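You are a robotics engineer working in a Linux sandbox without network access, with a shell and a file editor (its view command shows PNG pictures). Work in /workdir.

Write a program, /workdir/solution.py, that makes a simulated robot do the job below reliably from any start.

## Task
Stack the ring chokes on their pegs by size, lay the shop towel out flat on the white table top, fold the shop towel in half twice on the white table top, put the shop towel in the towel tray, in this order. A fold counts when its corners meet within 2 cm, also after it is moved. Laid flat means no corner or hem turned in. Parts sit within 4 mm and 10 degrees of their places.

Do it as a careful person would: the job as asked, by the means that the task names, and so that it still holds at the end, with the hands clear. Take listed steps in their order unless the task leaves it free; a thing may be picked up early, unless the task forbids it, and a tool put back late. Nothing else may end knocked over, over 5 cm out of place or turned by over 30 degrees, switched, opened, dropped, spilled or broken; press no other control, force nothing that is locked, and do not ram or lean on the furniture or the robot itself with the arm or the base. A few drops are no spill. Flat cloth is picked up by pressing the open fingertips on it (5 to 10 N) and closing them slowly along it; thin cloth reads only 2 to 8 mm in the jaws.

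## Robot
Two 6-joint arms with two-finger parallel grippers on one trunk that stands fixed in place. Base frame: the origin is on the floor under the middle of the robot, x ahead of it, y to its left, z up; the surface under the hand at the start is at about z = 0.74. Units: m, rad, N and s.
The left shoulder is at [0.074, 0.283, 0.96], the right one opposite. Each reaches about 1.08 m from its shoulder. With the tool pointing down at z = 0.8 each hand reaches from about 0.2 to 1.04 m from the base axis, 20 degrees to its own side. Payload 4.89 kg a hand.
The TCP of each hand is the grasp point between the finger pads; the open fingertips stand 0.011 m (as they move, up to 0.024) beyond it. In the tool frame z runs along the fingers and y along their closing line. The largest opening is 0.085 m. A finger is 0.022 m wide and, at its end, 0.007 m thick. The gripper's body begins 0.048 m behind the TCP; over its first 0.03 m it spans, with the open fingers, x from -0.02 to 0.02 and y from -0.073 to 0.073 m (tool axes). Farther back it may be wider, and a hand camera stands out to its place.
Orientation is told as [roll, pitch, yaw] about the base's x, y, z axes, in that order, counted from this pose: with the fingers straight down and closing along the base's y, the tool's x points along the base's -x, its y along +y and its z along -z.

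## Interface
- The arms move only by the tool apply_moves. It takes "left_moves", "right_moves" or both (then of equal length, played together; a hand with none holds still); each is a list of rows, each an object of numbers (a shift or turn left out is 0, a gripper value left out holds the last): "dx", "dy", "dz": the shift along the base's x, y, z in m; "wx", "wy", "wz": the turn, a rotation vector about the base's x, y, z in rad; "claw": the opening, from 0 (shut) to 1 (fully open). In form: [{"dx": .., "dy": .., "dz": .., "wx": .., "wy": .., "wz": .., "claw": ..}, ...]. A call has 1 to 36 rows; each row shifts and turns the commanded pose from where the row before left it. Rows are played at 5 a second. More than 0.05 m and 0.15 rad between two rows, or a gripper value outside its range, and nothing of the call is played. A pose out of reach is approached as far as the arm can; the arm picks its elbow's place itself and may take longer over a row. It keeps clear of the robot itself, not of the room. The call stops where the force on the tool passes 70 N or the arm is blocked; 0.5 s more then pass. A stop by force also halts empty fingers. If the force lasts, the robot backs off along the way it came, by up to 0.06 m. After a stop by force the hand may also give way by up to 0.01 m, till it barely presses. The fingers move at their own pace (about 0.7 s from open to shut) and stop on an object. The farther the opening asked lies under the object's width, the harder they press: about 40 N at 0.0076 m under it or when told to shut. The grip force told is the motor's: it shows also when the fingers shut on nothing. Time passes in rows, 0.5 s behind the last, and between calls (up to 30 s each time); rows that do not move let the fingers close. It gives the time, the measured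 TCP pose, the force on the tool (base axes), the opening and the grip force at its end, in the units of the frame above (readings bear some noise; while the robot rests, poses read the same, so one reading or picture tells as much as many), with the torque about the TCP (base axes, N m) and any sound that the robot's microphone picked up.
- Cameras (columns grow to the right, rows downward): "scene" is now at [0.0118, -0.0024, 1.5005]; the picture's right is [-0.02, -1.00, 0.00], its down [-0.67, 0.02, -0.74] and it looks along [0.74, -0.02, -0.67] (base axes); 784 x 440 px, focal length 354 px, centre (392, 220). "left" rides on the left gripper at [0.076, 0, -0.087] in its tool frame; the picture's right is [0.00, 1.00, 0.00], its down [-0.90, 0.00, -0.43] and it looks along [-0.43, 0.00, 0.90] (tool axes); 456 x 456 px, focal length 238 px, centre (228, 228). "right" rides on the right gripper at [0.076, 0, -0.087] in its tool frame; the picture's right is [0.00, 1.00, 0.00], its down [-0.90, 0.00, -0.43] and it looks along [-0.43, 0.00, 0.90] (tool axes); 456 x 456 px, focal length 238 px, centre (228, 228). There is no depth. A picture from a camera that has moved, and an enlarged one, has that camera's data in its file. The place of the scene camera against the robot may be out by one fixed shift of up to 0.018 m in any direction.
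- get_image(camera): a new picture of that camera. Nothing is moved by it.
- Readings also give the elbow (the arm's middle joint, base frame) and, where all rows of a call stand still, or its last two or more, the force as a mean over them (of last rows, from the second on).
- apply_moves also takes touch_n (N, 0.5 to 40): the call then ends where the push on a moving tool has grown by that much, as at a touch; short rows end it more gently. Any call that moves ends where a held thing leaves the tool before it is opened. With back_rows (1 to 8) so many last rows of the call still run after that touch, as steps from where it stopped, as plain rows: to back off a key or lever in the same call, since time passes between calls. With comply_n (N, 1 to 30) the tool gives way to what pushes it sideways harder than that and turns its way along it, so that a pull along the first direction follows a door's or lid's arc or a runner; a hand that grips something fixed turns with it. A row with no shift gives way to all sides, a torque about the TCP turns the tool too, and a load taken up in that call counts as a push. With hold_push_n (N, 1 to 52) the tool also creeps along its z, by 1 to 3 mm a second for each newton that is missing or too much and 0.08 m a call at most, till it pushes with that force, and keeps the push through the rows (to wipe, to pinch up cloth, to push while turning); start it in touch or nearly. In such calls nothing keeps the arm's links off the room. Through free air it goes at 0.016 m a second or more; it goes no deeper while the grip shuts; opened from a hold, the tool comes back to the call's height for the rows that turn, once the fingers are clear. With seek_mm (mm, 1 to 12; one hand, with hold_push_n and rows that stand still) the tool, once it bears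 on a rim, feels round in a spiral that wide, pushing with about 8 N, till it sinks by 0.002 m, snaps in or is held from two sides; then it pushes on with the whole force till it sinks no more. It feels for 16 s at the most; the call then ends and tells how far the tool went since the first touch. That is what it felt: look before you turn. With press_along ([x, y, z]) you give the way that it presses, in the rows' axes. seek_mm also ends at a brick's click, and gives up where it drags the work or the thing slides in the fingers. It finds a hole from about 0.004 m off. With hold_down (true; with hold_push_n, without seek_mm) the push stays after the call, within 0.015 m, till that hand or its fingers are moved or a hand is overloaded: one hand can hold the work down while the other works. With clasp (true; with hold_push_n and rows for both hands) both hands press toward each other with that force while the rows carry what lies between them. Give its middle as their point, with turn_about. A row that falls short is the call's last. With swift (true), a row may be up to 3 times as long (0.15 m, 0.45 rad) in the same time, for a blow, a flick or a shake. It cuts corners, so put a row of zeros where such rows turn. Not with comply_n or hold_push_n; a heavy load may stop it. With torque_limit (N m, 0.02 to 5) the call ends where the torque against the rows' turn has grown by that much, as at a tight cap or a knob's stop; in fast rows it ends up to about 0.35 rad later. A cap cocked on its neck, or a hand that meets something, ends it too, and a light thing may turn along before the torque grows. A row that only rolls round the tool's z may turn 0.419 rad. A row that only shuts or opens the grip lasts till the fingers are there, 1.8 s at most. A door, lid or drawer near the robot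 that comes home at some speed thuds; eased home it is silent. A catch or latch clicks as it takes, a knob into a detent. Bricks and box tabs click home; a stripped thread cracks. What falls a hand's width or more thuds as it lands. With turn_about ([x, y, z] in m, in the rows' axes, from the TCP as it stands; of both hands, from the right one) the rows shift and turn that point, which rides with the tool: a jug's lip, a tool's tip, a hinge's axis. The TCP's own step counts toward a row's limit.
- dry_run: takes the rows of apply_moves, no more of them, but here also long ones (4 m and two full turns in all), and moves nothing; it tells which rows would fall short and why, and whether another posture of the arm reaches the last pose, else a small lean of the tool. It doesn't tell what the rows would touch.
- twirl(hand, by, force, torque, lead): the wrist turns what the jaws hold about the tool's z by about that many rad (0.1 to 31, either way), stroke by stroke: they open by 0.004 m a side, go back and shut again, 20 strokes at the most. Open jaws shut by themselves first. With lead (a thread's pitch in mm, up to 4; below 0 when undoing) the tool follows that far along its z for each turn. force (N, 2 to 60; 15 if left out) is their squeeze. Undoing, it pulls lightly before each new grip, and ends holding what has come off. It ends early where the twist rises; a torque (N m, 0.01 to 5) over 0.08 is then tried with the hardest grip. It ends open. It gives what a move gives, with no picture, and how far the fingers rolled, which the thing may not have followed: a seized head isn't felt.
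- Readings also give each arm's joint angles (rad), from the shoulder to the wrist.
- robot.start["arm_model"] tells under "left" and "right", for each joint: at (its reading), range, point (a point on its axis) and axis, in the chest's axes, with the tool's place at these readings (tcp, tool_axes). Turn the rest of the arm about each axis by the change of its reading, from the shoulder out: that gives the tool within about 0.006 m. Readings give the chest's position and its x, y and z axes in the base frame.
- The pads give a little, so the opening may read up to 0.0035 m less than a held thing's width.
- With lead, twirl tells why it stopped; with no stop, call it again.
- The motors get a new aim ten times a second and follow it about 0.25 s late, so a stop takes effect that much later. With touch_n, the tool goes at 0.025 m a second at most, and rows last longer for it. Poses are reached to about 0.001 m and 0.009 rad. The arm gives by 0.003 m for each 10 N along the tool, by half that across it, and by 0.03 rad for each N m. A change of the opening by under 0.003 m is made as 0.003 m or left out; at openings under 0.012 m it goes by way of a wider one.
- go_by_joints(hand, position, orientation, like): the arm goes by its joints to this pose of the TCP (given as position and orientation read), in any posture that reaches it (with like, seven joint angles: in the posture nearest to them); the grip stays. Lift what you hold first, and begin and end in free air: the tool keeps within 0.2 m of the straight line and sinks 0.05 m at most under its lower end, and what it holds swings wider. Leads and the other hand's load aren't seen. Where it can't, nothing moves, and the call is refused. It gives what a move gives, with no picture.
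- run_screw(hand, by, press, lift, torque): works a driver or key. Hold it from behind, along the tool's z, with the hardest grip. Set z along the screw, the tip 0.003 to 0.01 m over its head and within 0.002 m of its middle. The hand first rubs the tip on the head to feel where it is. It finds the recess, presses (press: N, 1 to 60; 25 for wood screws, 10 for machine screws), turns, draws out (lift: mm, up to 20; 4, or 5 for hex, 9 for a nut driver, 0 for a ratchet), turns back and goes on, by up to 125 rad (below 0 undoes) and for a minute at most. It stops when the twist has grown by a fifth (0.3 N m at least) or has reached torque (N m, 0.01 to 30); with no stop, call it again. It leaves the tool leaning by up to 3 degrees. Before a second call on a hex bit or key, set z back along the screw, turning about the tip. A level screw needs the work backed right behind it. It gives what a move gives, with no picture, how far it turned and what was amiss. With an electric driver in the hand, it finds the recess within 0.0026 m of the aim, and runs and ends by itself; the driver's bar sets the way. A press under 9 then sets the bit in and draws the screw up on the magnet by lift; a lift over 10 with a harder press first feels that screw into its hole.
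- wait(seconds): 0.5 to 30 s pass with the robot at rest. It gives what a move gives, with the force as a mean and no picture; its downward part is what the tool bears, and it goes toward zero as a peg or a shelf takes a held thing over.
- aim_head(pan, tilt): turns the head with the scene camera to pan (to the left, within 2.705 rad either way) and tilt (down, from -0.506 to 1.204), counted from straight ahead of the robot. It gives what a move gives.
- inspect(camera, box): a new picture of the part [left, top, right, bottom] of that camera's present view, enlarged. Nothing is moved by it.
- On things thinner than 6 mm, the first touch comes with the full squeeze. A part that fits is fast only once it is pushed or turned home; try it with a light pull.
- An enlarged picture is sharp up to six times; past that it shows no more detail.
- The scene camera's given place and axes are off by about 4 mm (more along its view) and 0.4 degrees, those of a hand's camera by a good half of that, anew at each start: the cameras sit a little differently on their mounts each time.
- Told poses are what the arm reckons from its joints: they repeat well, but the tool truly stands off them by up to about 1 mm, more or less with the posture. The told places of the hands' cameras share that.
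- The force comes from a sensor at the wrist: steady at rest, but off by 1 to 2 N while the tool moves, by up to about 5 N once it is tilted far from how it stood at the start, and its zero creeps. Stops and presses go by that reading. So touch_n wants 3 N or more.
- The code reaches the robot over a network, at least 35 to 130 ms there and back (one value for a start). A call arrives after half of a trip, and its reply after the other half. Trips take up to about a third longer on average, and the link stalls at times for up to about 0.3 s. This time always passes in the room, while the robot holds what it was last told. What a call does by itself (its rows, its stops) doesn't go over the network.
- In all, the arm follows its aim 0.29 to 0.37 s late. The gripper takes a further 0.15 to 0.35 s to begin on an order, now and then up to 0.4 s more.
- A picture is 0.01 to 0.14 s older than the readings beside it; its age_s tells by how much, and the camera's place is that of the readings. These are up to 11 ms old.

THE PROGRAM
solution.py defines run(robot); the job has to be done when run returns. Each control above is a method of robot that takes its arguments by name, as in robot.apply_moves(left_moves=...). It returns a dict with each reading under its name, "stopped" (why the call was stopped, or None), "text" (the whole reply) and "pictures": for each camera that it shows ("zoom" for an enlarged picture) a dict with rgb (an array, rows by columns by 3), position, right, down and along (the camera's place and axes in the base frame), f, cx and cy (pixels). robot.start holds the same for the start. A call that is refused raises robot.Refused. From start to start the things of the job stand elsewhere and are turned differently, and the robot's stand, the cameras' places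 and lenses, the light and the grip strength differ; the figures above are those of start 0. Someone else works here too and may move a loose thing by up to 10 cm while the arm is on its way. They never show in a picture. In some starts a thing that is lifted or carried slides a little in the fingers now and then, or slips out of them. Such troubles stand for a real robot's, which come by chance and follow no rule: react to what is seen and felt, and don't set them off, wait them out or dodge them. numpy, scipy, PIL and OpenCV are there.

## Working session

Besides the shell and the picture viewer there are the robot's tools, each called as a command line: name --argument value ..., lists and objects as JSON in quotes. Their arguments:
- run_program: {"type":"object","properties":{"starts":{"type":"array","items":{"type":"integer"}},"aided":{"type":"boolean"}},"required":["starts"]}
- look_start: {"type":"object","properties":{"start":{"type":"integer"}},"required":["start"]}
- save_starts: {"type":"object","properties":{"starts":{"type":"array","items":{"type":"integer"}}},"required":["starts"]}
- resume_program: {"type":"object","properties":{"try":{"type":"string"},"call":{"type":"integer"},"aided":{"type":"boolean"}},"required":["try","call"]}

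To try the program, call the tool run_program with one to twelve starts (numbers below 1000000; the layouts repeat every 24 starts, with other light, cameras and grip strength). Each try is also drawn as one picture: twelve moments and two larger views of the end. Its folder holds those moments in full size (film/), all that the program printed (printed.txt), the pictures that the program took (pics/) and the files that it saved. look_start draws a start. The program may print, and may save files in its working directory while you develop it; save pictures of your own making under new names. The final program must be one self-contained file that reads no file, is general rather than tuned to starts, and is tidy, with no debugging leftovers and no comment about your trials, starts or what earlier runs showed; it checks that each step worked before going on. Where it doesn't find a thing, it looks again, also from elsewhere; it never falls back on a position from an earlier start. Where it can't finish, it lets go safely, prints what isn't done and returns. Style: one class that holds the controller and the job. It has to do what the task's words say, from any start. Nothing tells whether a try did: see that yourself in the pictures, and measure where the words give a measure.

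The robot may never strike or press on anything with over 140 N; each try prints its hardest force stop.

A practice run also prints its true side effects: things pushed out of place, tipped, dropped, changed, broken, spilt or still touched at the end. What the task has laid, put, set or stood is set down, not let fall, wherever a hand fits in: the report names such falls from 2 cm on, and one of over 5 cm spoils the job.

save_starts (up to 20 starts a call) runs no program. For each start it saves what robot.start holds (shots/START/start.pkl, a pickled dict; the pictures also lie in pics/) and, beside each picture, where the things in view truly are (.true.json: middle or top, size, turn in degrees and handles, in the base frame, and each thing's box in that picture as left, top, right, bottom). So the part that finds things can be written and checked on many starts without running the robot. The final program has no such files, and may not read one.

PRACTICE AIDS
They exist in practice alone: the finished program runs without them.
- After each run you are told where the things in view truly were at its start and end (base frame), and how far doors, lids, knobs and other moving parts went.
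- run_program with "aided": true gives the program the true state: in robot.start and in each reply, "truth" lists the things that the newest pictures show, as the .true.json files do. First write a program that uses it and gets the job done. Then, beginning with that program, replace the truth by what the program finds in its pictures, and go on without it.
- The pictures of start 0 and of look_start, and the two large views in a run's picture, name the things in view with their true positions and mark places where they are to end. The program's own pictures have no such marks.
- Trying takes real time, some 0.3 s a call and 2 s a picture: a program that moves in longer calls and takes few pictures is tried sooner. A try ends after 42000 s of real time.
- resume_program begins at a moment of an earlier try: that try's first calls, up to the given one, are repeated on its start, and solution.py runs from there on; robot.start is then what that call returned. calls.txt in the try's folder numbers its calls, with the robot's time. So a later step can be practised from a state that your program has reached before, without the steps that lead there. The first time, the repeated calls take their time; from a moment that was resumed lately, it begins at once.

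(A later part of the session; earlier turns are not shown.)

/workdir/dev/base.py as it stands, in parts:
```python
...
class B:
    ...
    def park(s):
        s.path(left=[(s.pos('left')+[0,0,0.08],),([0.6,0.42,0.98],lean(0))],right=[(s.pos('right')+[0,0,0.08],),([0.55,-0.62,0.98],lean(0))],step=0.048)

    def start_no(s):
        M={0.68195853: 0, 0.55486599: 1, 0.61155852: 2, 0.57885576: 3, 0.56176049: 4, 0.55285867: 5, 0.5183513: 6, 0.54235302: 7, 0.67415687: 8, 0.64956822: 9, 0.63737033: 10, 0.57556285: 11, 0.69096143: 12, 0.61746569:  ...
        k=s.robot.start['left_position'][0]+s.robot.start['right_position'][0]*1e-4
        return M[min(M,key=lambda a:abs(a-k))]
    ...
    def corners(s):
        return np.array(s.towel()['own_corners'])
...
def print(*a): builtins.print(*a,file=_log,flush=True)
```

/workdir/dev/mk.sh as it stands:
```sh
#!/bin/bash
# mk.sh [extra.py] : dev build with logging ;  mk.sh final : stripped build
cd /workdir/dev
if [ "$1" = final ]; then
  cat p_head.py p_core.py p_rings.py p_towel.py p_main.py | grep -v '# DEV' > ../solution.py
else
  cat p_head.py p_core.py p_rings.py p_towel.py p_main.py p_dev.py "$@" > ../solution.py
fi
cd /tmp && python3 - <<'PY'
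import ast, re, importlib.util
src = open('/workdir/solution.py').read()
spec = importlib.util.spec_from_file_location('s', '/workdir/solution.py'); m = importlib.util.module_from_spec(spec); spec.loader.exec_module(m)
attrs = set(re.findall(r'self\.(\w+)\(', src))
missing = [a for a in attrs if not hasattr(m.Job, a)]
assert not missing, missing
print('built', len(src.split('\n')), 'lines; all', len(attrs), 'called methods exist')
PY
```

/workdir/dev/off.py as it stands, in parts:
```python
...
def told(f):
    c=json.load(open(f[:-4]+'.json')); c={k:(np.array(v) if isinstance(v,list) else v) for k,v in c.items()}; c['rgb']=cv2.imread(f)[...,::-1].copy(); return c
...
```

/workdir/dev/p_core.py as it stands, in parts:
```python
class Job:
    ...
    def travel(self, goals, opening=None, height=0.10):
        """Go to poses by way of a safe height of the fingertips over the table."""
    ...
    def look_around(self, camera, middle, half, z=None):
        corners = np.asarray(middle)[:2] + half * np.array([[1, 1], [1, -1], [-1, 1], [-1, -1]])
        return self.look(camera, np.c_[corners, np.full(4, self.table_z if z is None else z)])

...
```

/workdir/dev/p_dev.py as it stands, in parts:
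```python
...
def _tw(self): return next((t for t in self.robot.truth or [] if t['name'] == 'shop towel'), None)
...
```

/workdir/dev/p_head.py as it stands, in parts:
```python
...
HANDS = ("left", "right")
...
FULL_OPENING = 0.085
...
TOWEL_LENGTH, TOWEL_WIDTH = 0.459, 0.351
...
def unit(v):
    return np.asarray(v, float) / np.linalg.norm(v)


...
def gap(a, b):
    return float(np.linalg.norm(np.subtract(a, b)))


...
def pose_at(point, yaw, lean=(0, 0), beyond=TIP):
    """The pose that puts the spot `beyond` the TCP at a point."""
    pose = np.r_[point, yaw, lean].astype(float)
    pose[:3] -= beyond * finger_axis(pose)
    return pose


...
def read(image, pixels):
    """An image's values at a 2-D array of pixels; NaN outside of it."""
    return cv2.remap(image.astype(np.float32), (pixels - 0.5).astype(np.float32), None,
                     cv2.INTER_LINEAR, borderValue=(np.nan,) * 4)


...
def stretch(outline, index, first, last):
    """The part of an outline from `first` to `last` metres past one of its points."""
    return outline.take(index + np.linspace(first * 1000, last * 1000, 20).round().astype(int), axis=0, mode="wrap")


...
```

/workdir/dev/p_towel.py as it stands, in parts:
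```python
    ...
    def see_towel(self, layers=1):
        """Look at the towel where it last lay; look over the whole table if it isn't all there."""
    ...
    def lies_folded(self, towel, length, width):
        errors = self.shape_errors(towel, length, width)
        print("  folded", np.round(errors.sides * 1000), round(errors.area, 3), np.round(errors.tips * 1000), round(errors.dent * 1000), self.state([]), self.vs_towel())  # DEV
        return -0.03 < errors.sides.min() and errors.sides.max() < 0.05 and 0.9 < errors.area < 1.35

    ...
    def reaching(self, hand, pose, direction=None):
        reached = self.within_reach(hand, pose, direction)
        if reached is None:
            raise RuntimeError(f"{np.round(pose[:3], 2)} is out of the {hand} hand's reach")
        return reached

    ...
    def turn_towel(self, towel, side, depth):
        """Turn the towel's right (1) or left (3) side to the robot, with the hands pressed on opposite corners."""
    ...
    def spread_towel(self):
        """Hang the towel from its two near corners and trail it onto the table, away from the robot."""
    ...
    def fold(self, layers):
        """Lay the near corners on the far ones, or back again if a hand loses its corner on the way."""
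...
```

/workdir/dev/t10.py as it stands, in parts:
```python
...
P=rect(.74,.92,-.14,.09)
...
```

```bash
cd /workdir; python3 - <<'E'
import glob,re,numpy as np
np.set_printoptions(linewidth=200,precision=1,suppress=True)
rows=[]
for f in glob.glob('runs/033_start*/log.txt'):
    L=open(f).read().split('\n')
    v=next(l for l in L if l.startswith('variant')); n=int(v.split()[1]); P=v.split(' ',2)[2]
    def T(tag):
        l=next(l for l in L if l.startswith('  side '+tag)); return eval(l[l.index('{'):])
    a=T('fold'); e=eval([l for l in L if l.startswith("{'name'")][-1])
    def mg(c): c=np.array(c)*1000; return np.linalg.norm(c[:,None]-c[None],axis=-1).max()
    rows.append((P,n,round(mg(a['own_corners']),1),round(mg(e['own_corners']),1),(np.array(a['corners'])*1000).astype(int).tolist(),a['top_z'],(np.array(e['corners'])*1000).astype(int).tolist(),e['top_z']))
for r in sorted(rows): print(*r)
E
python3 dev/f4.py 033
```

```text
(0, 0, 0) 0 16.2 14.8 [[926, 110, 741], [748, 92, 752], [768, -136, 756], [941, -118, 773]] 0.773 [[873, -419, 757], [699, -429, 776], [701, -657, 746], [883, -648, 750]] 0.776
(0, 0, 0) 2 13.3 14.0 [[932, 104, 741], [757, 102, 756], [764, -127, 758], [937, -121, 770]] 0.77 [[879, -427, 760], [703, -424, 761], [700, -653, 745], [881, -656, 760]] 0.766
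(0.25, 0.25, 0.016) 14 14.4 15.8 [[928, 104, 742], [748, 104, 753], [765, -127, 754], [930, -124, 745]] 0.768 [[880, -427, 755], [707, -431, 746], [710, -659, 746], [891, -659, 755]] 0.768
(0.25, 0.25, 0.016) 16 14.2 14.7 [[928, 103, 742], [750, 93, 754], [758, -135, 752], [927, -130, 774]] 0.774 [[878, -421, 750], [705, -424, 765], [706, -660, 745], [887, -650, 757]] 0.765
(0.25, 0.65, 0) 1 12.4 14.5 [[927, 98, 742], [747, 98, 748], [766, -129, 753], [927, -130, 750]] 0.773 [[873, -424, 749], [700, -429, 753], [707, -649, 746], [890, -651, 746]] 0.773
(0.25, 0.65, 0) 7 12.8 16.2 [[930, 103, 741], [749, 98, 752], [762, -130, 755], [931, -123, 770]] 0.77 [[883, -426, 759], [711, -425, 763], [707, -655, 745], [890, -654, 755]] 0.769
(0.25, 0.65, 0) 8 14.5 16.9 [[929, 107, 742], [748, 100, 750], [760, -128, 753], [931, -117, 759]] 0.772 [[884, -423, 752], [711, -426, 765], [708, -659, 746], [891, -652, 752]] 0.765
(0.25, 0.65, 0) 12 14.0 16.1 [[928, 110, 742], [747, 103, 751], [760, -125, 754], [929, -114, 758]] 0.772 [[882, -423, 754], [709, -423, 765], [705, -656, 746], [888, -652, 754]] 0.765
(0.25, 1, 0) 9 14.5 15.8 [[924, 109, 743], [745, 105, 751], [765, -126, 755], [929, -120, 749]] 0.767 [[880, -423, 758], [708, -424, 750], [706, -652, 746], [889, -656, 747]] 0.77
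(0.25, 1, 0) 13 15.8 18.6 [[933, 103, 742], [750, 103, 747], [759, -118, 762], [930, -125, 750]] 0.775 [[882, -432, 759], [707, -428, 750], [707, -655, 745], [889, -655, 748]] 0.773
(0.3, 0.3, 0) 3 12.6 15.3 [[929, 103, 742], [749, 97, 753], [761, -131, 755], [936, -116, 759]] 0.773 [[884, -425, 759], [712, -426, 765], [709, -655, 746], [891, -654, 755]] 0.768
(0.3, 0.3, 0) 5 11.6 14.1 [[923, 105, 742], [743, 104, 749], [763, -130, 756], [938, -113, 750]] 0.765 [[872, -415, 762], [695, -423, 749], [711, -651, 749], [888, -651, 746]] 0.765
0 fold [-1.5 -2.5  4.5] 16.2 end [-3.5 -4.   4. ] 14.8 best shift -2.0 -> 14.8 [[1.75, 4.5], [-5.25, -8.5], [1.75, 2.5], [1.75, 1.5]]
1 fold [-6.  -1.5  3. ] 12.4 end [-9. -1.  3.] 14.5 best shift 7.0 -> 9.3 [[-1.5, 0.0], [-7.5, -1.0], [3.5, -4.0], [5.5, 5.0]]
2 fold [ 3.  -3.   4.5] 13.3 end [-1.5 -3.5  4.5] 14.0 best shift -1.0 -> 14.0 [[6.25, -1.25], [-7.75, -2.25], [-1.75, 1.75], [3.25, 1.75]]
3 fold [-4.  -4.   4.5] 12.6 end [-6.  -5.   5.5] 15.3 best shift 6.0 -> 10.7 [[2.0, -1.0], [-8.0, -4.0], [1.0, 2.0], [5.0, 3.0]]
5 fold [-4. -2.  3.] 11.6 end [-3.5 -2.   3.5] 14.1 best shift -3.0 -> 14.1 [[1.75, -2.0], [-5.25, 0.0], [0.75, -6.0], [2.75, 8.0]]
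7 fold [-3.5 -4.   5. ] 12.8 end [-6.5 -4.5  5. ] 16.2 best shift 7.0 -> 11.2 [[2.25, -1.25], [-8.75, -3.25], [1.25, 0.75], [5.25, 3.75]]
8 fold [-6.  -5.   4.5] 14.5 end [-8.  -6.   4.5] 16.9 best shift 8.0 -> 11.7 [[1.0, 0.0], [-9.0, -6.0], [3.0, 3.0], [5.0, 3.0]]
9 fold [-3.  -6.   2.5] 14.5 end [-6. -6.  4.] 15.8 best shift 7.0 -> 12.4 [[1.0, -3.0], [-7.0, -3.0], [2.0, -2.0], [4.0, 8.0]]
12 fold [-3. -6.  5.] 14.0 end [-5.5 -8.   5. ] 16.1 best shift 7.0 -> 11.9 [[2.75, -2.5], [-8.25, -5.5], [1.75, 3.5], [3.75, 4.5]]
13 fold [-7.5 -5.   5. ] 15.8 end [-11.   -5.5   6. ] 18.6 best shift 12.0 -> 10.2 [[-1.5, -2.75], [-9.5, -2.75], [4.5, 0.25], [6.5, 5.25]]
14 fold [-3.  -7.5  3. ] 14.4 end [-4.5 -8.   4. ] 15.8 best shift 5.0 -> 13.0 [[2.25, -4.5], [-6.75, -3.5], [0.25, 0.5], [4.25, 7.5]]
16 fold [-1.5 -8.5  4. ] 14.2 end [-4.  -7.5  4.5] 14.7 best shift 7.0 -> 12.1 [[3.0, -0.75], [-7.0, -6.75], [1.0, 4.25], [3.0, 3.25]]
[-3.3 -5.8 -2.4  5.   1.7] [2.6 2.5 1.2 4.4 3.4]
```

View /workdir/runs/033_start1/film.png

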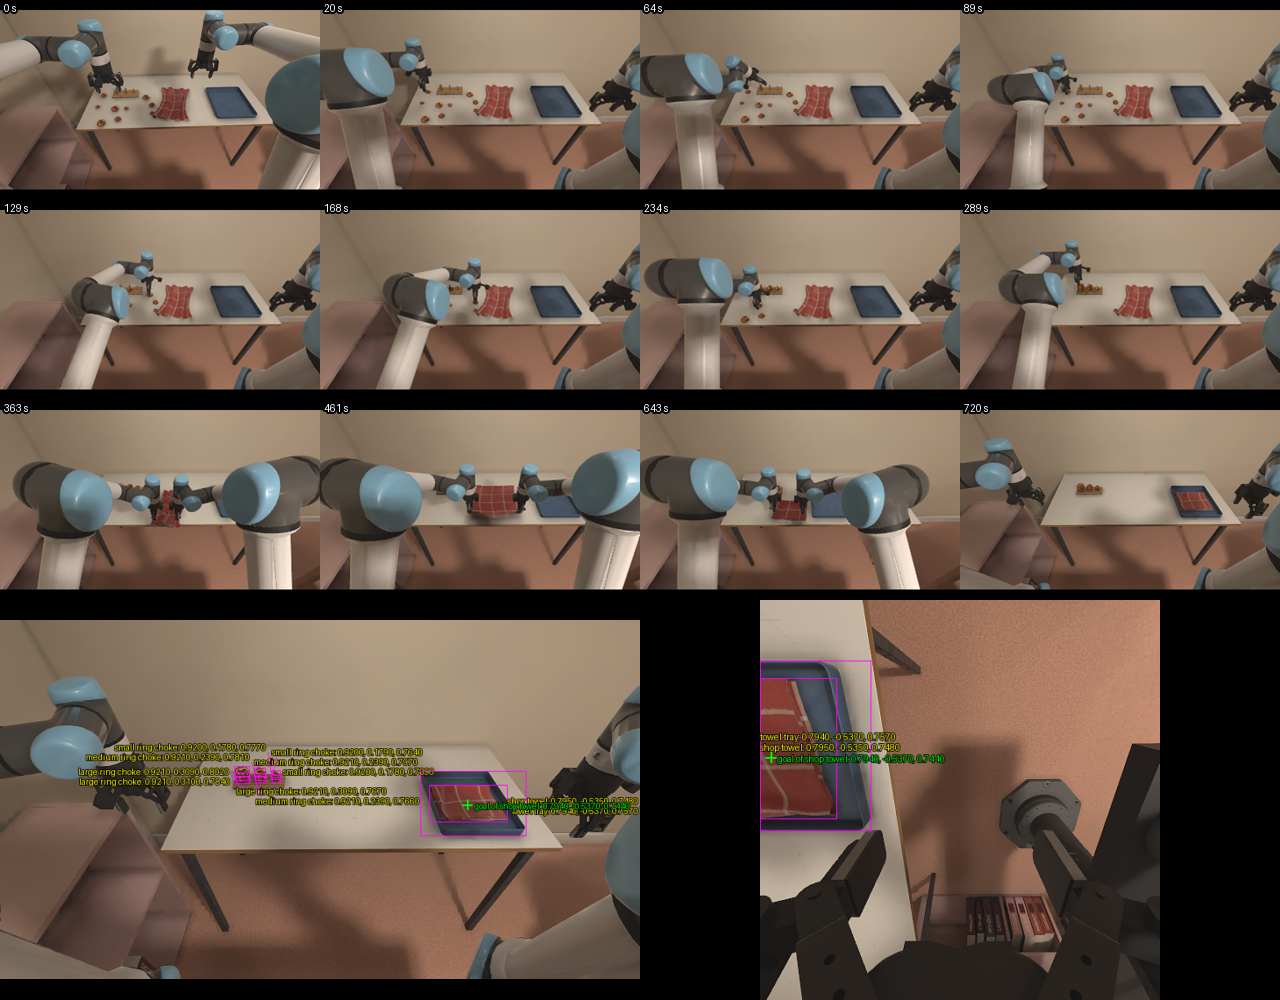

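```bash
cd /workdir; cat > dev/v34.py <<'E'

STARTS34 = (4, 6, 10, 11, 15, 17, 18, 19, 20, 21, 22, 23)
VARS34 = ((.6, 0), (.6, 0), (.6, 0), (1, 0), (1, 0), (0, 1), (.6, 1), (.6, 1), (.6, 1), (1, 1), (1, 1), (.6, 2))
def variant(job):
    n = start_no(job); job.P = VARS34[STARTS34.index(n)]; job.forced = False; print('variant', n, job.P)
_fold_ends = Job.fold_ends
def fold_ends(self, towel, layers, starts):
    ends = _fold_ends(self, towel, layers, starts)
    if layers == 2:
        ends[1 - self.hem_end] -= self.P[0] * (2 * self.bow - 0.005) * unit(ends[0] - starts[0])
    return ends
Job.fold_ends = fold_ends
_lay_flat = Job.lay_flat
def lay_flat(self):
    _lay_flat(self)
    if self.P[1] and not self.forced:
        self.forced = True; print('  forced', self.P[1])
        if self.P[1] == 1: self.spread_towel()
        else: self.turn_towel(self.see_towel(), 1, 0.025)
        _lay_flat(self)
Job.lay_flat = lay_flat
def fold_once(self):
    towel = self.see_towel(); corners = towel.corners
    self.hem_end = int(gap(*corners[::2]) > gap(*corners[1::2]))
    middles = np.mean([stretch(towel.outline, towel.indices[k], 0.215, 0.245) for k in (1, 3)], axis=(0, 1))
    self.bow = (middles - corners.mean(axis=0))[1] * (1 - 2 * self.hem_end)
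    print('  bow', self.hem_end, round(self.bow * 1000, 1))
    self.fold(1)
    return self.lies_folded(self.see_towel(2), TOWEL_LENGTH / 2, TOWEL_WIDTH)
Job.fold_once = fold_once
def side_look(self, hand, spot, tip, yaw, lean, tag):
    try:
        self.travel({hand: self.reaching(hand, pose_at(tip, yaw, lean))}, opening=FULL_OPENING)
        pic = self.look_around(hand, spot, 0.04, self.table_z + 0.015); print('  side', tag, self.robot.n, np.round(spot, 3).tolist(), _tw(self))
        cv2.imwrite(f'side_{tag}.png', np.ascontiguousarray(pic.told['rgb'][..., ::-1]))
        pickle.dump({k: getattr(pic, k) for k in ('position', 'axes', 'f', 'centre')} | {'rgb': pic.told['rgb'], 'spot': spot}, open(f'side_{tag}.pkl', 'wb'))
    except Exception as e: print('  side failed', e)
_fold_again = Job.fold_again
def fold_again(self):
    ok = _fold_again(self); h = self.hem_end; c = self.see_towel(4).corners[2 + h] - (0.025, 0); s = 2 * h - 1
    side_look(self, HANDS[1 - h], c, np.r_[c + (0, s * 0.04), self.table_z + 0.06 + 0.045 * h], -s * np.pi / 2, (0, -s * 0.6), 'fold'); self.park()
    return ok
Job.fold_again = fold_again
_lies_in_tray = Job.lies_in_tray
def lies_in_tray(self):
    ok = _lies_in_tray(self); h = self.hem_end; c = self.see_towel(4).corners[h]; s = 1 - 2 * h
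    side_look(self, HANDS[h], c, np.r_[c + (0, s * 0.01), self.table_z + 0.08], -s * np.pi / 2, (0, 0), 'trayside')
    side_look(self, HANDS[h], c, np.r_[c - (0.04, 0), self.table_z + 0.075], 0, (0.55, 0), 'traynear'); self.park()
    return ok
Job.lies_in_tray = lies_in_tray
E
bash dev/mk.sh v34.py; cat dev/t10.py | head -40; cd dev; timeout 500 python3 t10.py 2>&1 | tail -15
```

```text
built 1501 lines; all 96 called methods exist
from mock import *
j=mkjob(); j.robot.verbose=len(sys.argv)>1; j.park(); j.tray=TRAY; j.edge=j.felt_edge=.59; j.robot.n=0; j.vs_tray=lambda:''
j.peek=lambda tag,*a:print('  ',tag,j.state(HANDS))
for h in HANDS: j.robot.st[h+'_grasp_force']=0
def seq(*T):
    T=list(T); j.see_towel=lambda *a:fake(T.pop(0))
def sh(x0,x1,y0,y1): return [(x0,y1),(x0,y0),(x1,y0+.016),(x1,y1+.016)]
seq(rect(.64,.96,-.25,0),rect(.64,.96,-.25,0),rect(.55,.89,-.25,0),rect(.6,.92,-.25,0),rect(.57,.89,-.25,0),rect(.64,.99,-.33,.1),rect(.61,1.03,-.25,.1),rect(.61,1.03,-.25,.1),rect(.57,1.0,-.25,.1),rect(.588,1.047,-.27,.08),rect(.6,1.058,-.25,.1)); print('F'); t=j.lay_flat()
seq(sh(.6,1.058,-.27,.08),sh(.6,1.058,-.27,.08),sh(.57,1.028,-.27,.08),rect(.80,1.031,-.25,.1)); print('fold1'); print(j.fold_once(), j.hem_end)
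HEM_READING[2]=HEM_READING[4]=(0,1)
P=rect(.74,.92,-.14,.09)
seq(rect(.80,1.031,-.25,.1),rect(.61,.96,-.14,.09),rect(.61,.96,-.14,.09),rect(.568,.926,-.14,.09),P,P); print('fold2'); print(j.fold_again())
def tray(y): return SimpleNamespace(middle=np.array([.795,y]),along=np.array([1.,0]),half=np.array([.151,.13]))
TT=[tray(-.535),tray(-.535),tray(-.215),tray(-.215),tray(-.215),tray(-.535)]; j.see_tray=lambda:TT.pop(0)
I=rect(.7,.88,-.33,-.1)
seq(P,rect(.61,.79,-.045,.185),rect(.565,.74,-.045,.185),I,I); print('tray'); print(j.put_in_tray())
print(j.now['t'])
  tray [ 795. -535.  151.  130.    0.] 
  tray [ 795. -215.  151.  130.    0.] 
  ends [614. 164. 610. -25.] 
  press l:[654, 163, 745] yaw-1.58 lean[0. 0.] r:[650, -26, 745] yaw1.56 lean[ 0. -0.] [np.float64(0.0), np.float64(0.0)]
  slid l:[604, 164, 745] yaw-1.56 lean[0. 0.] r:[604, -25, 745] yaw1.58 lean[ 0. -0.] None
  ends [568. 164. 564. -25.] 
   take l:[588, 164, 746] yaw-1.57 lean[0.95 0.  ] r:[588, -25, 746] yaw1.57 lean[ 0.95 -0.  ]
   hang l:[911, -119, 966] yaw-1.57 lean[0.57 0.  ] r:[911, -311, 965] yaw1.57 lean[ 0.3 -0. ]
   in l:[738, -119, 766] yaw-1.57 lean[0.75 0.  ] r:[738, -311, 766] yaw1.57 lean[ 0.75 -0.  ]
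  within [-56. -15.]
  folded [-0.  2. -1.  2.] 1.038 [1. 1. 1. 1.] 0  
  tray [ 795. -215.  151.  130.    0.] 
  tray [ 795. -535.  151.  130.    0.] 
True
366.80000000000007
```

```bash
cd /workdir; sed -n 1,75p runs/031_start205/calls.txt | tr '\n' ';' | cut -c1-2500
```

```text
1 2.8 s apply_moves;2 4.0 s aim_head;3 5.1 s wait;4 5.2 s get_image;5 5.5 s inspect;6 9.7 s apply_moves;7 12.4 s apply_moves;8 15.7 s apply_moves;9 15.9 s inspect;10 20.7 s apply_moves;11 20.8 s inspect;12 23.6 s apply_moves;13 23.7 s inspect;14 27.3 s apply_moves;15 27.5 s inspect;16 30.6 s apply_moves;17 30.8 s inspect;18 34.4 s apply_moves;19 34.5 s inspect;20 37.1 s apply_moves;21 37.3 s inspect;22 39.5 s apply_moves;23 39.6 s inspect;24 45.4 s apply_moves;25 45.5 s inspect;26 46.3 s inspect;27 50.4 s apply_moves;28 50.5 s inspect;29 53.3 s apply_moves;30 53.4 s inspect;31 56.3 s apply_moves;32 56.4 s inspect;33 60.5 s apply_moves;34 60.6 s inspect;35 63.4 s apply_moves;36 63.6 s inspect;37 66.4 s apply_moves;38 66.6 s inspect;39 70.6 s apply_moves;40 70.8 s inspect;41 73.6 s apply_moves;42 73.7 s inspect;43 76.5 s apply_moves;44 76.7 s inspect;45 79.9 s apply_moves;46 80.0 s inspect;47 85.8 s apply_moves;48 86.0 s inspect;49 87.4 s apply_moves;50 88.5 s apply_moves;51 89.7 s apply_moves;52 90.9 s apply_moves;53 93.0 s apply_moves;54 95.0 s apply_moves;55 97.6 s apply_moves;56 99.5 s apply_moves;57 100.7 s apply_moves;58 101.8 s apply_moves;59 103.0 s apply_moves;60 105.1 s apply_moves;61 126.3 s apply_moves;62 128.1 s apply_moves;63 129.4 s apply_moves;64 132.1 s apply_moves;65 132.2 s inspect;66 133.6 s apply_moves;67 134.8 s apply_moves;68 136.0 s apply_moves;69 137.2 s apply_moves;70 139.3 s apply_moves;71 141.3 s apply_moves;72 143.3 s apply_moves;73 145.3 s apply_moves;74 146.4 s apply_moves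;75 147.6 s apply_moves;
```

run_program --starts '[4,6,10,11,15,17,18,19,20,21,22,23]' --aided true

```text
start 4: the program ran to its end; ended at 708 s after 374 calls; force stops 0; side effects: none; picture: runs/034_start4/film.png
truly, at the start (base frame, m): large ring choke middle [0.645, 0.464, 0.749], turned -91.0 degrees; large ring choke middle [0.804, 0.404, 0.749], turned 80.0 degrees; large ring choke middle [0.718, 0.059, 0.749], turned -81.0 degrees; medium ring choke middle [0.73, 0.287, 0.748], turned -63.0 degrees; medium ring choke middle [0.845, 0.065, 0.748], turned -87.0 degrees; medium ring choke middle [1.008, 0.353, 0.748], turned 151.0 degrees; small ring choke middle [0.792, 0.152, 0.746], turned -79.0 degrees; small ring choke middle [0.828, 0.323, 0.746], turned 46.0 degrees; small ring choke middle [0.776, 0.222, 0.746], turned -97.0 degrees; shop towel middle [0.836, -0.093, 0.746], its own corners [[0.644, -0.02, 0.741], [0.707, -0.248, 0.741], [1.028, -0.18, 0.741], [0.975, 0.033, 0.741]], 46% lying open; white table top top [0.89, -0.13, 0.74], turned -90.0 degrees; towel tray top [0.795, -0.535, 0.744], turned -90.0 degrees; towel tray middle [0.795, -0.535, 0.757], turned -90.0 degrees
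truly, at the end (base frame, m): large ring choke middle [0.92, 0.309, 0.802], turned -91.0 degrees; large ring choke middle [0.921, 0.309, 0.767], turned 83.0 degrees; large ring choke middle [0.92, 0.309, 0.784], turned -81.0 degrees; medium ring choke middle [0.919, 0.239, 0.781], turned -61.0 degrees; medium ring choke middle [0.92, 0.239, 0.766], turned -89.0 degrees; medium ring choke middle [0.921, 0.239, 0.797], turned 71.0 degrees; small ring choke middle [0.921, 0.179, 0.777], turned -80.0 degrees; small ring choke middle [0.92, 0.179, 0.764], turned 91.0 degrees; small ring choke middle [0.919, 0.179, 0.789], turned -96.0 degrees; shop towel middle [0.794, -0.537, 0.748], its own corners [[0.706, -0.653, 0.746], [0.713, -0.652, 0.745], [0.711, -0.648, 0.749], [0.714, -0.64, 0.748]], 25% lying open; white table top top [0.89, -0.13, 0.74], turned -90.0 degrees; towel tray top [0.797, -0.537, 0.744], turned -90.0 degrees; towel tray middle [0.797, -0.537, 0.757], turned -90.0 degrees
The job is done.

start 6: the program ran to its end; ended at 764 s after 387 calls; force stops 0; side effects: none; picture: runs/034_start6/film.png
truly, at the start (base frame, m): large ring choke middle [0.653, 0.364, 0.749], turned 96.0 degrees; large ring choke middle [0.754, 0.308, 0.749], turned 64.0 degrees; large ring choke middle [0.9, 0.084, 0.749], turned -156.0 degrees; medium ring choke middle [0.655, 0.26, 0.748], turned -96.0 degrees; medium ring choke middle [0.749, 0.108, 0.748], turned -80.0 degrees; medium ring choke middle [0.883, 0.42, 0.748], turned 32.0 degrees; small ring choke middle [0.685, 0.093, 0.746], turned -154.0 degrees; small ring choke middle [0.724, 0.41, 0.746], turned 85.0 degrees; small ring choke middle [0.803, 0.183, 0.746], turned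 -65.0 degrees; shop towel middle [0.85, -0.111, 0.746], its own corners [[0.681, 0.006, 0.741], [0.689, -0.232, 0.741], [1.016, -0.24, 0.741], [1.014, -0.023, 0.741]], 45% lying open; white table top top [0.89, -0.13, 0.74], turned -90.0 degrees; towel tray top [0.795, -0.535, 0.744], turned -90.0 degrees
truly, at the end (base frame, m): large ring choke middle [0.92, 0.309, 0.802], turned 95.0 degrees; large ring choke middle [0.92, 0.309, 0.784], turned 64.0 degrees; large ring choke middle [0.92, 0.309, 0.767], turned -156.0 degrees; medium ring choke middle [0.92, 0.239, 0.797], turned -95.0 degrees; medium ring choke middle [0.92, 0.24, 0.781], turned -53.0 degrees; medium ring choke middle [0.919, 0.238, 0.766], turned 51.0 degrees; small ring choke middle [0.92, 0.178, 0.789], turned -153.0 degrees; small ring choke middle [0.921, 0.179, 0.764], turned -55.0 degrees; shop towel middle [0.795, -0.538, 0.748], its own corners [[0.711, -0.654, 0.746], [0.715, -0.654, 0.745], [0.72, -0.657, 0.748], [0.717, -0.641, 0.749]], 27% lying open; white table top top [0.89, -0.13, 0.74], turned -90.0 degrees; towel tray top [0.796, -0.536, 0.744], turned -90.0 degrees; towel tray middle [0.796, -0.536, 0.757], turned -90.0 degrees
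The job is done.

start 10: the program ran to its end; ended at 698 s after 365 calls; force stops 2, the hardest at 94 N; side effects: none; picture: runs/034_start10/film.png
truly, at the start (base frame, m): large ring choke middle [0.66, 0.399, 0.749], turned -126.0 degrees; large ring choke middle [0.749, 0.258, 0.749], turned -91.0 degrees; large ring choke middle [0.738, 0.074, 0.749], turned 100.0 degrees; medium ring choke middle [0.764, 0.344, 0.748], turned -13.0 degrees; medium ring choke middle [0.779, 0.183, 0.748], turned -97.0 degrees; medium ring choke middle [0.845, 0.331, 0.748], turned 155.0 degrees; small ring choke middle [0.632, 0.116, 0.746], turned -96.0 degrees; small ring choke middle [0.772, 0.425, 0.746], turned 54.0 degrees; small ring choke middle [0.704, 0.184, 0.746], turned -69.0 degrees; shop towel middle [0.874, -0.149, 0.746], its own corners [[0.696, -0.048, 0.741], [0.717, -0.272, 0.741], [1.051, -0.263, 0.741], [1.031, -0.048, 0.741]], 45% lying open; white table top top [0.89, -0.13, 0.74], turned -90.0 degrees; towel tray top [0.795, -0.535, 0.744], turned -90.0 degrees; towel tray middle [0.795, -0.535, 0.757], turned -90.0 degrees
truly, at the end (base frame, m): large ring choke middle [0.92, 0.309, 0.802], turned -126.0 degrees; large ring choke middle [0.92, 0.309, 0.767], turned -90.0 degrees; large ring choke middle [0.921, 0.309, 0.784], turned 96.0 degrees; medium ring choke middle [0.92, 0.239, 0.797], turned -14.0 degrees; medium ring choke middle [0.919, 0.239, 0.781], turned -96.0 degrees; medium ring choke middle [0.92, 0.238, 0.766], turned 161.0 degrees; small ring choke middle [0.92, 0.178, 0.789], turned -94.0 degrees; small ring choke middle [0.92, 0.179, 0.764], turned 55.0 degrees; small ring choke middle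 [0.921, 0.179, 0.777], turned -68.0 degrees; shop towel middle [0.796, -0.541, 0.748], its own corners [[0.707, -0.657, 0.746], [0.717, -0.655, 0.745], [0.714, -0.652, 0.75], [0.715, -0.648, 0.748]], 27% lying open; white table top top [0.89, -0.13, 0.74], turned -90.0 degrees; towel tray top [0.797, -0.539, 0.744], turned -90.0 degrees; towel tray middle [0.797, -0.539, 0.757], turned -90.0 degrees
The job is done.

start 11: the program ran to its end; ended at 738 s after 387 calls; force stops 0; side effects: none; picture: runs/034_start11/film.png
truly, at the start (base frame, m): large ring choke middle [0.645, 0.315, 0.749], turned 82.0 degrees; large ring choke middle [0.726, 0.244, 0.749], turned -90.0 degrees; large ring choke middle [0.881, 0.039, 0.749], turned -122.0 degrees; medium ring choke middle [0.639, 0.233, 0.748], turned -55.0 degrees; medium ring choke middle [0.814, 0.126, 0.748], turned -91.0 degrees; medium ring choke middle [0.967, 0.39, 0.748], turned -122.0 degrees; small ring choke middle [0.74, 0.101, 0.746], turned 152.0 degrees; small ring choke middle [0.783, 0.318, 0.746], turned -99.0 degrees; small ring choke middle [0.788, 0.252, 0.746], turned -77.0 degrees; shop towel middle [0.862, -0.175, 0.746], its own corners [[0.673, -0.093, 0.741], [0.726, -0.323, 0.741], [1.05, -0.268, 0.741], [1.005, -0.057, 0.741]], 45% lying open; white table top top [0.89, -0.13, 0.74], turned -90.0 degrees; towel tray top [0.795, -0.535, 0.744], turned -90.0 degrees
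truly, at the end (base frame, m): large ring choke middle [0.92, 0.309, 0.802], turned 83.0 degrees; large ring choke middle [0.92, 0.308, 0.784], turned -90.0 degrees; large ring choke middle [0.92, 0.309, 0.767], turned -126.0 degrees; medium ring choke middle [0.92, 0.239, 0.797], turned -55.0 degrees; medium ring choke middle [0.92, 0.24, 0.781], turned 3.0 degrees; medium ring choke middle [0.92, 0.24, 0.766], turned -127.0 degrees; small ring choke middle [0.92, 0.179, 0.789], turned 152.0 degrees; small ring choke middle [0.921, 0.179, 0.764], turned -98.0 degrees; small ring choke middle [0.921, 0.18, 0.777], turned -7.0 degrees; shop towel middle [0.798, -0.539, 0.749], its own corners [[0.709, -0.656, 0.745], [0.718, -0.654, 0.745], [0.717, -0.652, 0.75], [0.721, -0.645, 0.749]], 27% lying open; white table top top [0.89, -0.13, 0.74], turned -90.0 degrees; towel tray top [0.796, -0.539, 0.744], turned -90.0 degrees; towel tray middle [0.796, -0.539, 0.757], turned -90.0 degrees
The job is done.

start 15: the program ran to its end; ended at 693 s after 365 calls; force stops 0; side effects: none; picture: runs/034_start15/film.png
truly, at the start (base frame, m): large ring choke middle [0.63, 0.386, 0.749], turned 142.0 degrees; large ring choke middle [0.733, 0.307, 0.749], turned -81.0 degrees; large ring choke middle [0.849, 0.12, 0.749], turned 40.0 degrees; medium ring choke middle [0.659, 0.205, 0.748], turned -84.0 degrees; medium ring choke middle [0.739, 0.163, 0.748], turned -3.0 degrees; medium ring choke middle [0.821, 0.431, 0.748], turned 166.0 degrees; small ring choke middle [0.752, 0.222, 0.746], turned -163.0 degrees; small ring choke middle [0.812, 0.333, 0.746], turned 66.0 degrees; small ring choke middle [0.83, 0.228, 0.746], turned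 -131.0 degrees; shop towel middle [0.82, -0.121, 0.746], its own corners [[0.638, -0.027, 0.741], [0.675, -0.26, 0.741], [1.002, -0.222, 0.741], [0.972, -0.012, 0.741]], 45% lying open; white table top top [0.89, -0.08, 0.74], turned -90.0 degrees; towel tray top [0.795, -0.485, 0.744], turned -90.0 degrees
truly, at the end (base frame, m): large ring choke middle [0.921, 0.359, 0.802], turned 142.0 degrees; large ring choke middle [0.921, 0.358, 0.784], turned -83.0 degrees; large ring choke middle [0.921, 0.359, 0.767], turned 45.0 degrees; medium ring choke middle [0.92, 0.289, 0.797], turned -85.0 degrees; medium ring choke middle [0.921, 0.289, 0.781], turned -4.0 degrees; medium ring choke middle [0.92, 0.289, 0.766], turned 165.0 degrees; small ring choke middle [0.92, 0.229, 0.789], turned -162.0 degrees; small ring choke middle [0.92, 0.229, 0.777], turned 55.0 degrees; small ring choke middle [0.919, 0.229, 0.764], turned -71.0 degrees; shop towel middle [0.797, -0.486, 0.748], its own corners [[0.707, -0.602, 0.745], [0.717, -0.6, 0.745], [0.714, -0.595, 0.751], [0.716, -0.593, 0.749]], 26% lying open; white table top top [0.89, -0.08, 0.74], turned -90.0 degrees; towel tray top [0.796, -0.485, 0.744], turned -91.0 degrees; towel tray middle [0.796, -0.485, 0.757], turned -91.0 degrees
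The job is done.

start 17: the program ran to its end; ended at 799 s after 412 calls; force stops 0; side effects: none; picture: runs/034_start17/film.png
truly, at the start (base frame, m): large ring choke middle [0.667, 0.414, 0.749], turned -118.0 degrees; large ring choke middle [0.743, 0.325, 0.749], turned 116.0 degrees; large ring choke middle [0.918, 0.111, 0.749], turned 22.0 degrees; medium ring choke middle [0.641, 0.277, 0.748], turned -89.0 degrees; medium ring choke middle [0.79, 0.149, 0.748], turned -34.0 degrees; medium ring choke middle [0.822, 0.387, 0.748], turned 89.0 degrees; small ring choke middle [0.681, 0.114, 0.746], turned 159.0 degrees; small ring choke middle [0.822, 0.468, 0.746], turned -58.0 degrees; small ring choke middle [0.747, 0.233, 0.746], turned -76.0 degrees; shop towel middle [0.841, -0.034, 0.746], its own corners [[0.659, 0.06, 0.741], [0.696, -0.173, 0.741], [1.022, -0.143, 0.741], [0.993, 0.075, 0.741]], 46% lying open; white table top top [0.89, -0.08, 0.74], turned -90.0 degrees; towel tray top [0.795, -0.485, 0.744], turned -90.0 degrees; towel tray middle [0.795, -0.485, 0.757], turned -90.0 degrees
truly, at the end (base frame, m): large ring choke middle [0.919, 0.359, 0.802], turned -118.0 degrees; large ring choke middle [0.92, 0.359, 0.784], turned 126.0 degrees; large ring choke middle [0.919, 0.359, 0.767], turned 21.0 degrees; medium ring choke middle [0.919, 0.289, 0.797], turned -90.0 degrees; medium ring choke middle [0.919, 0.288, 0.781], turned -34.0 degrees; medium ring choke middle [0.919, 0.289, 0.766], turned 151.0 degrees; small ring choke middle [0.92, 0.229, 0.789], turned 172.0 degrees; small ring choke middle [0.919, 0.229, 0.764], turned -56.0 degrees; small ring choke middle [0.92, 0.229, 0.777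], turned -79.0 degrees; shop towel middle [0.797, -0.489, 0.748], its own corners [[0.709, -0.376, 0.748], [0.711, -0.388, 0.748], [0.708, -0.381, 0.745], [0.715, -0.379, 0.745]], 27% lying open; white table top top [0.89, -0.08, 0.74], turned -90.0 degrees; towel tray top [0.795, -0.489, 0.744], turned -90.0 degrees; towel tray middle [0.795, -0.489, 0.757], turned -90.0 degrees
The job is done.

start 18: the program ran to its end; ended at 833 s after 430 calls; force stops 0; side effects: none; picture: runs/034_start18/film.png
truly, at the start (base frame, m): large ring choke middle [0.746, 0.45, 0.749], turned -136.0 degrees; large ring choke middle [0.657, 0.201, 0.749], turned 10.0 degrees; large ring choke middle [0.842, 0.153, 0.749], turned 131.0 degrees; medium ring choke middle [0.642, 0.297, 0.748], turned -137.0 degrees; medium ring choke middle [0.824, 0.065, 0.748], turned 116.0 degrees; medium ring choke middle [0.733, 0.228, 0.748], turned -178.0 degrees; small ring choke middle [0.651, 0.132, 0.746], turned -169.0 degrees; small ring choke middle [0.721, 0.297, 0.746], turned -65.0 degrees; small ring choke middle [0.83, 0.306, 0.746], turned -179.0 degrees; shop towel middle [0.862, -0.11, 0.746], its own corners [[0.669, -0.04, 0.741], [0.735, -0.266, 0.741], [1.055, -0.192, 0.741], [0.998, 0.017, 0.741]], 46% lying open; white table top top [0.89, -0.13, 0.74], turned -90.0 degrees; towel tray top [0.795, -0.535, 0.744], turned -90.0 degrees; towel tray middle [0.795, -0.535, 0.757], turned -90.0 degrees
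truly, at the end (base frame, m): large ring choke middle [0.92, 0.309, 0.784], turned -135.0 degrees; large ring choke middle [0.921, 0.309, 0.802], turned 10.0 degrees; large ring choke middle [0.92, 0.31, 0.767], turned -162.0 degrees; medium ring choke middle [0.92, 0.24, 0.797], turned -136.0 degrees; medium ring choke middle [0.921, 0.239, 0.766], turned 117.0 degrees; medium ring choke middle [0.92, 0.239, 0.781], turned -178.0 degrees; small ring choke middle [0.919, 0.179, 0.789], turned -167.0 degrees; small ring choke middle [0.921, 0.179, 0.777], turned -72.0 degrees; small ring choke middle [0.92, 0.179, 0.764], turned -177.0 degrees; shop towel middle [0.797, -0.539, 0.748], its own corners [[0.708, -0.422, 0.747], [0.708, -0.447, 0.748], [0.708, -0.431, 0.747], [0.714, -0.424, 0.745]], 26% lying open; white table top top [0.89, -0.13, 0.74], turned -90.0 degrees; towel tray top [0.796, -0.537, 0.744], turned -90.0 degrees; towel tray middle [0.796, -0.537, 0.757], turned -90.0 degrees
The job is done.

start 19: the program ran to its end; ended at 739 s after 400 calls; force stops 0; side effects: none; picture: runs/034_start19/film.png
truly, at the start (base frame, m): large ring choke middle [0.643, 0.408, 0.749], turned 143.0 degrees; large ring choke middle [0.727, 0.248, 0.749], turned -80.0 degrees; large ring choke middle [0.916, 0.09, 0.749], turned 24.0 degrees; medium ring choke middle [0.652, 0.248, 0.748], turned -95.0 degrees; medium ring choke middle [0.781, 0.105, 0.748], turned -111.0 degrees; medium ring choke middle [0.815, 0.391, 0.748], turned 139.0 degrees; small ring choke middle [0.665, 0.023, 0.746], turned -103.0 degrees; small ring choke middle [0.703, 0.33, 0.746], turned 133.0 degrees; small ring choke middle [0.807, 0.227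, 0.746], turned 139.0 degrees; shop towel middle [0.826, -0.113, 0.746], its own corners [[0.626, -0.067, 0.741], [0.718, -0.283, 0.741], [1.028, -0.172, 0.741], [0.947, 0.03, 0.741]], 45% lying open; white table top top [0.89, -0.13, 0.74], turned -90.0 degrees; towel tray top [0.795, -0.535, 0.744], turned -90.0 degrees
truly, at the end (base frame, m): large ring choke middle [0.92, 0.308, 0.802], turned 143.0 degrees; large ring choke middle [0.921, 0.309, 0.784], turned -41.0 degrees; large ring choke middle [0.92, 0.309, 0.767], turned 25.0 degrees; medium ring choke middle [0.92, 0.239, 0.797], turned -89.0 degrees; medium ring choke middle [0.919, 0.239, 0.781], turned -113.0 degrees; medium ring choke middle [0.92, 0.239, 0.766], turned 139.0 degrees; small ring choke middle [0.919, 0.179, 0.789], turned -103.0 degrees; small ring choke middle [0.92, 0.179, 0.777], turned 132.0 degrees; small ring choke middle [0.919, 0.179, 0.764], turned 138.0 degrees; shop towel middle [0.796, -0.541, 0.748], its own corners [[0.708, -0.423, 0.746], [0.706, -0.448, 0.748], [0.709, -0.433, 0.746], [0.714, -0.428, 0.745]], 26% lying open; white table top top [0.89, -0.13, 0.74], turned -90.0 degrees; towel tray top [0.796, -0.537, 0.744], turned -90.0 degrees; towel tray middle [0.796, -0.537, 0.757], turned -90.0 degrees
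The job is done.

start 20: the program ran to its end; ended at 751 s after 396 calls; force stops 2, the hardest at 79 N; side effects: none; picture: runs/034_start20/film.png
truly, at the start (base frame, m): large ring choke middle [0.715, 0.406, 0.749], turned -78.0 degrees; large ring choke middle [0.748, 0.195, 0.749], turned -94.0 degrees; large ring choke middle [0.857, 0.019, 0.749], turned -167.0 degrees; medium ring choke middle [0.664, 0.282, 0.748], turned -132.0 degrees; medium ring choke middle [0.76, 0.095, 0.748], turned 117.0 degrees; medium ring choke middle [0.823, 0.281, 0.748], turned -76.0 degrees; small ring choke middle [0.637, 0.116, 0.746], turned -120.0 degrees; small ring choke middle [0.808, 0.374, 0.746], turned -45.0 degrees; small ring choke middle [0.855, 0.105, 0.746], turned -167.0 degrees; shop towel middle [0.873, -0.108, 0.746], its own corners [[0.689, -0.019, 0.741], [0.731, -0.25, 0.741], [1.058, -0.207, 0.741], [1.021, 0.005, 0.741]], 45% lying open; white table top top [0.89, -0.13, 0.74], turned -90.0 degrees; towel tray top [0.795, -0.535, 0.744], turned -90.0 degrees; towel tray middle [0.795, -0.535, 0.757], turned -90.0 degrees
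truly, at the end (base frame, m): large ring choke middle [0.92, 0.309, 0.802], turned -78.0 degrees; large ring choke middle [0.921, 0.309, 0.784], turned -90.0 degrees; large ring choke middle [0.92, 0.308, 0.767], turned -164.0 degrees; medium ring choke middle [0.919, 0.239, 0.797], turned -131.0 degrees; medium ring choke middle [0.919, 0.239, 0.781], turned 117.0 degrees; medium ring choke middle [0.919, 0.239, 0.766], turned -37.0 degrees; small ring choke middle [0.92, 0.178, 0.789], turned -127.0 degrees; small ring choke middle [0.919, 0.179, 0.777], turned -45.0 degrees; small ring choke middle [0.919, 0.18, 0.764], turned -161.0 degrees; shop towel middle [0.792, -0.011, 0.742], its own corners [[0.611, -0.133, 0.741], [0.617, -0.114, 0.744], [0.972, -0.116, 0.743], [0.966, -0.123, 0.741]], 52% lying open; white table top top [0.89, -0.13, 0.74], turned -90.0 degrees; towel tray top [0.795, -0.535, 0.744], turned -90.0 degrees; towel tray middle [0.795, -0.535, 0.757], turned -90.0 degrees
Not done: fold it twice; put it in the towel tray.

start 21: the program ran to its end; ended at 801 s after 388 calls; force stops 0; side effects: none; picture: runs/034_start21/film.png
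truly, at the start (base frame, m): large ring choke middle [0.655, 0.394, 0.749], turned -17.0 degrees; large ring choke middle [0.785, 0.306, 0.749], turned 104.0 degrees; large ring choke middle [0.858, 0.124, 0.749], turned -56.0 degrees; medium ring choke middle [0.654, 0.277, 0.748], turned 40.0 degrees; medium ring choke middle [0.747, 0.089, 0.748], turned -98.0 degrees; medium ring choke middle [0.927, 0.392, 0.748], turned -138.0 degrees; small ring choke middle [0.636, 0.125, 0.746], turned 151.0 degrees; small ring choke middle [0.738, 0.373, 0.746], turned 175.0 degrees; small ring choke middle [0.697, 0.199, 0.746], turned 131.0 degrees; shop towel middle [0.799, -0.091, 0.746], its own corners [[0.613, -0.003, 0.741], [0.662, -0.239, 0.741], [0.983, -0.192, 0.741], [0.946, 0.024, 0.741]], 46% lying open; white table top top [0.89, -0.13, 0.74], turned -90.0 degrees; towel tray top [0.795, -0.535, 0.744], turned -90.0 degrees
truly, at the end (base frame, m): large ring choke middle [0.92, 0.31, 0.802], turned -18.0 degrees; large ring choke middle [0.92, 0.31, 0.784], turned 105.0 degrees; large ring choke middle [0.921, 0.309, 0.767], turned -54.0 degrees; medium ring choke middle [0.919, 0.239, 0.797], turned 40.0 degrees; medium ring choke middle [0.92, 0.239, 0.781], turned -98.0 degrees; medium ring choke middle [0.919, 0.239, 0.766], turned -108.0 degrees; small ring choke middle [0.92, 0.178, 0.789], turned 153.0 degrees; small ring choke middle [0.921, 0.179, 0.764], turned 175.0 degrees; small ring choke middle [0.919, 0.179, 0.777], turned 125.0 degrees; shop towel middle [0.792, -0.54, 0.748], its own corners [[0.705, -0.42, 0.747], [0.71, -0.428, 0.746], [0.713, -0.428, 0.745], [0.721, -0.426, 0.745]], 27% lying open; white table top top [0.89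, -0.13, 0.74], turned -90.0 degrees; towel tray top [0.795, -0.537, 0.744], turned -90.0 degrees; towel tray middle [0.795, -0.537, 0.757], turned -90.0 degrees
The job is done.

start 22: the program ran to its end; ended at 827 s after 400 calls; force stops 0; side effects: none; picture: runs/034_start22/film.png
truly, at the start (base frame, m): large ring choke middle [0.678, 0.329, 0.749], turned -83.0 degrees; large ring choke middle [0.74, 0.228, 0.749], turned -89.0 degrees; large ring choke middle [0.835, 0.11, 0.749], turned -110.0 degrees; medium ring choke middle [0.653, 0.251, 0.748], turned -94.0 degrees; medium ring choke middle [0.684, 0.022, 0.748], turned 162.0 degrees; medium ring choke middle [0.758, 0.322, 0.748], turned -115.0 degrees; small ring choke middle [0.631, 0.09, 0.746], turned 129.0 degrees; small ring choke middle [0.709, 0.421, 0.746], turned 165.0 degrees; small ring choke middle [0.826, 0.227, 0.746], turned -97.0 degrees; shop towel middle [0.835, -0.102, 0.746], its own corners [[0.631, -0.09, 0.741], [0.757, -0.288, 0.741], [1.044, -0.128, 0.741], [0.931, 0.058, 0.741]], 46% lying open; white table top top [0.89, -0.13, 0.74], turned -90.0 degrees; towel tray top [0.795, -0.535, 0.744], turned -90.0 degrees; towel tray middle [0.795, -0.535, 0.757], turned -90.0 degrees
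truly, at the end (base frame, m): large ring choke middle [0.92, 0.308, 0.802], turned -83.0 degrees; large ring choke middle [0.919, 0.309, 0.784], turned -90.0 degrees; large ring choke middle [0.919, 0.309, 0.767], turned -110.0 degrees; medium ring choke middle [0.919, 0.239, 0.797], turned -93.0 degrees; medium ring choke middle [0.919, 0.239, 0.781], turned 162.0 degrees; medium ring choke middle [0.919, 0.239, 0.766], turned -114.0 degrees; small ring choke middle [0.921, 0.179, 0.789], turned 127.0 degrees; small ring choke middle [0.92, 0.18, 0.777], turned 163.0 degrees; small ring choke middle [0.92, 0.178, 0.764], turned -93.0 degrees; shop towel middle [0.798, -0.538, 0.748], its own corners [[0.709, -0.423, 0.747], [0.712, -0.431, 0.747], [0.713, -0.429, 0.746], [0.719, -0.427, 0.745]], 27% lying open; white table top top [0.89, -0.13, 0.74], turned -90.0 degrees; towel tray top [0.796, -0.537, 0.744], turned -90.0 degrees; towel tray middle [0.796, -0.537, 0.757], turned -90.0 degrees
The job is done.

start 23: the program ran to its end; ended at 875 s after 437 calls; force stops 0; side effects: none; picture: runs/034_start23/film.png
truly, at the start (base frame, m): large ring choke middle [0.703, 0.489, 0.749], turned -166.0 degrees; large ring choke middle [0.723, 0.301, 0.749], turned -103.0 degrees; large ring choke middle [0.897, 0.106, 0.749], turned -62.0 degrees; medium ring choke middle [0.647, 0.312, 0.748], turned 90.0 degrees; medium ring choke middle [0.781, 0.112, 0.748], turned -71.0 degrees; medium ring choke middle [0.863, 0.433, 0.748], turned -146.0 degrees; small ring choke middle [0.703, 0.138, 0.746], turned 145.0 degrees; small ring choke middle [0.789, 0.416, 0.746], turned -131.0 degrees; small ring choke middle [0.798,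 0.318, 0.746], turned 24.0 degrees; shop towel middle [0.806, -0.041, 0.747], its own corners [[0.603, -0.006, 0.741], [0.714, -0.22, 0.741], [1.012, -0.089, 0.742], [0.928, 0.098, 0.758]], 46% lying open; white table top top [0.89, -0.08, 0.74], turned -90.0 degrees; towel tray top [0.795, -0.485, 0.744], turned -90.0 degrees
truly, at the end (base frame, m): large ring choke middle [0.921, 0.359, 0.784], turned -161.0 degrees; large ring choke middle [0.919, 0.359, 0.767], turned -132.0 degrees; large ring choke middle [0.92, 0.358, 0.802], turned -61.0 degrees; medium ring choke middle [0.921, 0.289, 0.797], turned 90.0 degrees; medium ring choke middle [0.92, 0.289, 0.781], turned -71.0 degrees; medium ring choke middle [0.92, 0.29, 0.766], turned -143.0 degrees; small ring choke middle [0.919, 0.228, 0.789], turned 145.0 degrees; small ring choke middle [0.919, 0.229, 0.777], turned -125.0 degrees; small ring choke middle [0.92, 0.228, 0.764], turned 17.0 degrees; shop towel middle [0.796, -0.491, 0.748], its own corners [[0.707, -0.607, 0.746], [0.704, -0.579, 0.747], [0.704, -0.597, 0.747], [0.708, -0.602, 0.746]], 27% lying open; white table top top [0.89, -0.08, 0.74], turned -90.0 degrees; towel tray top [0.793, -0.488, 0.744], turned -90.0 degrees; towel tray middle [0.793, -0.488, 0.757], turned -90.0 degrees
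The job is done.
```

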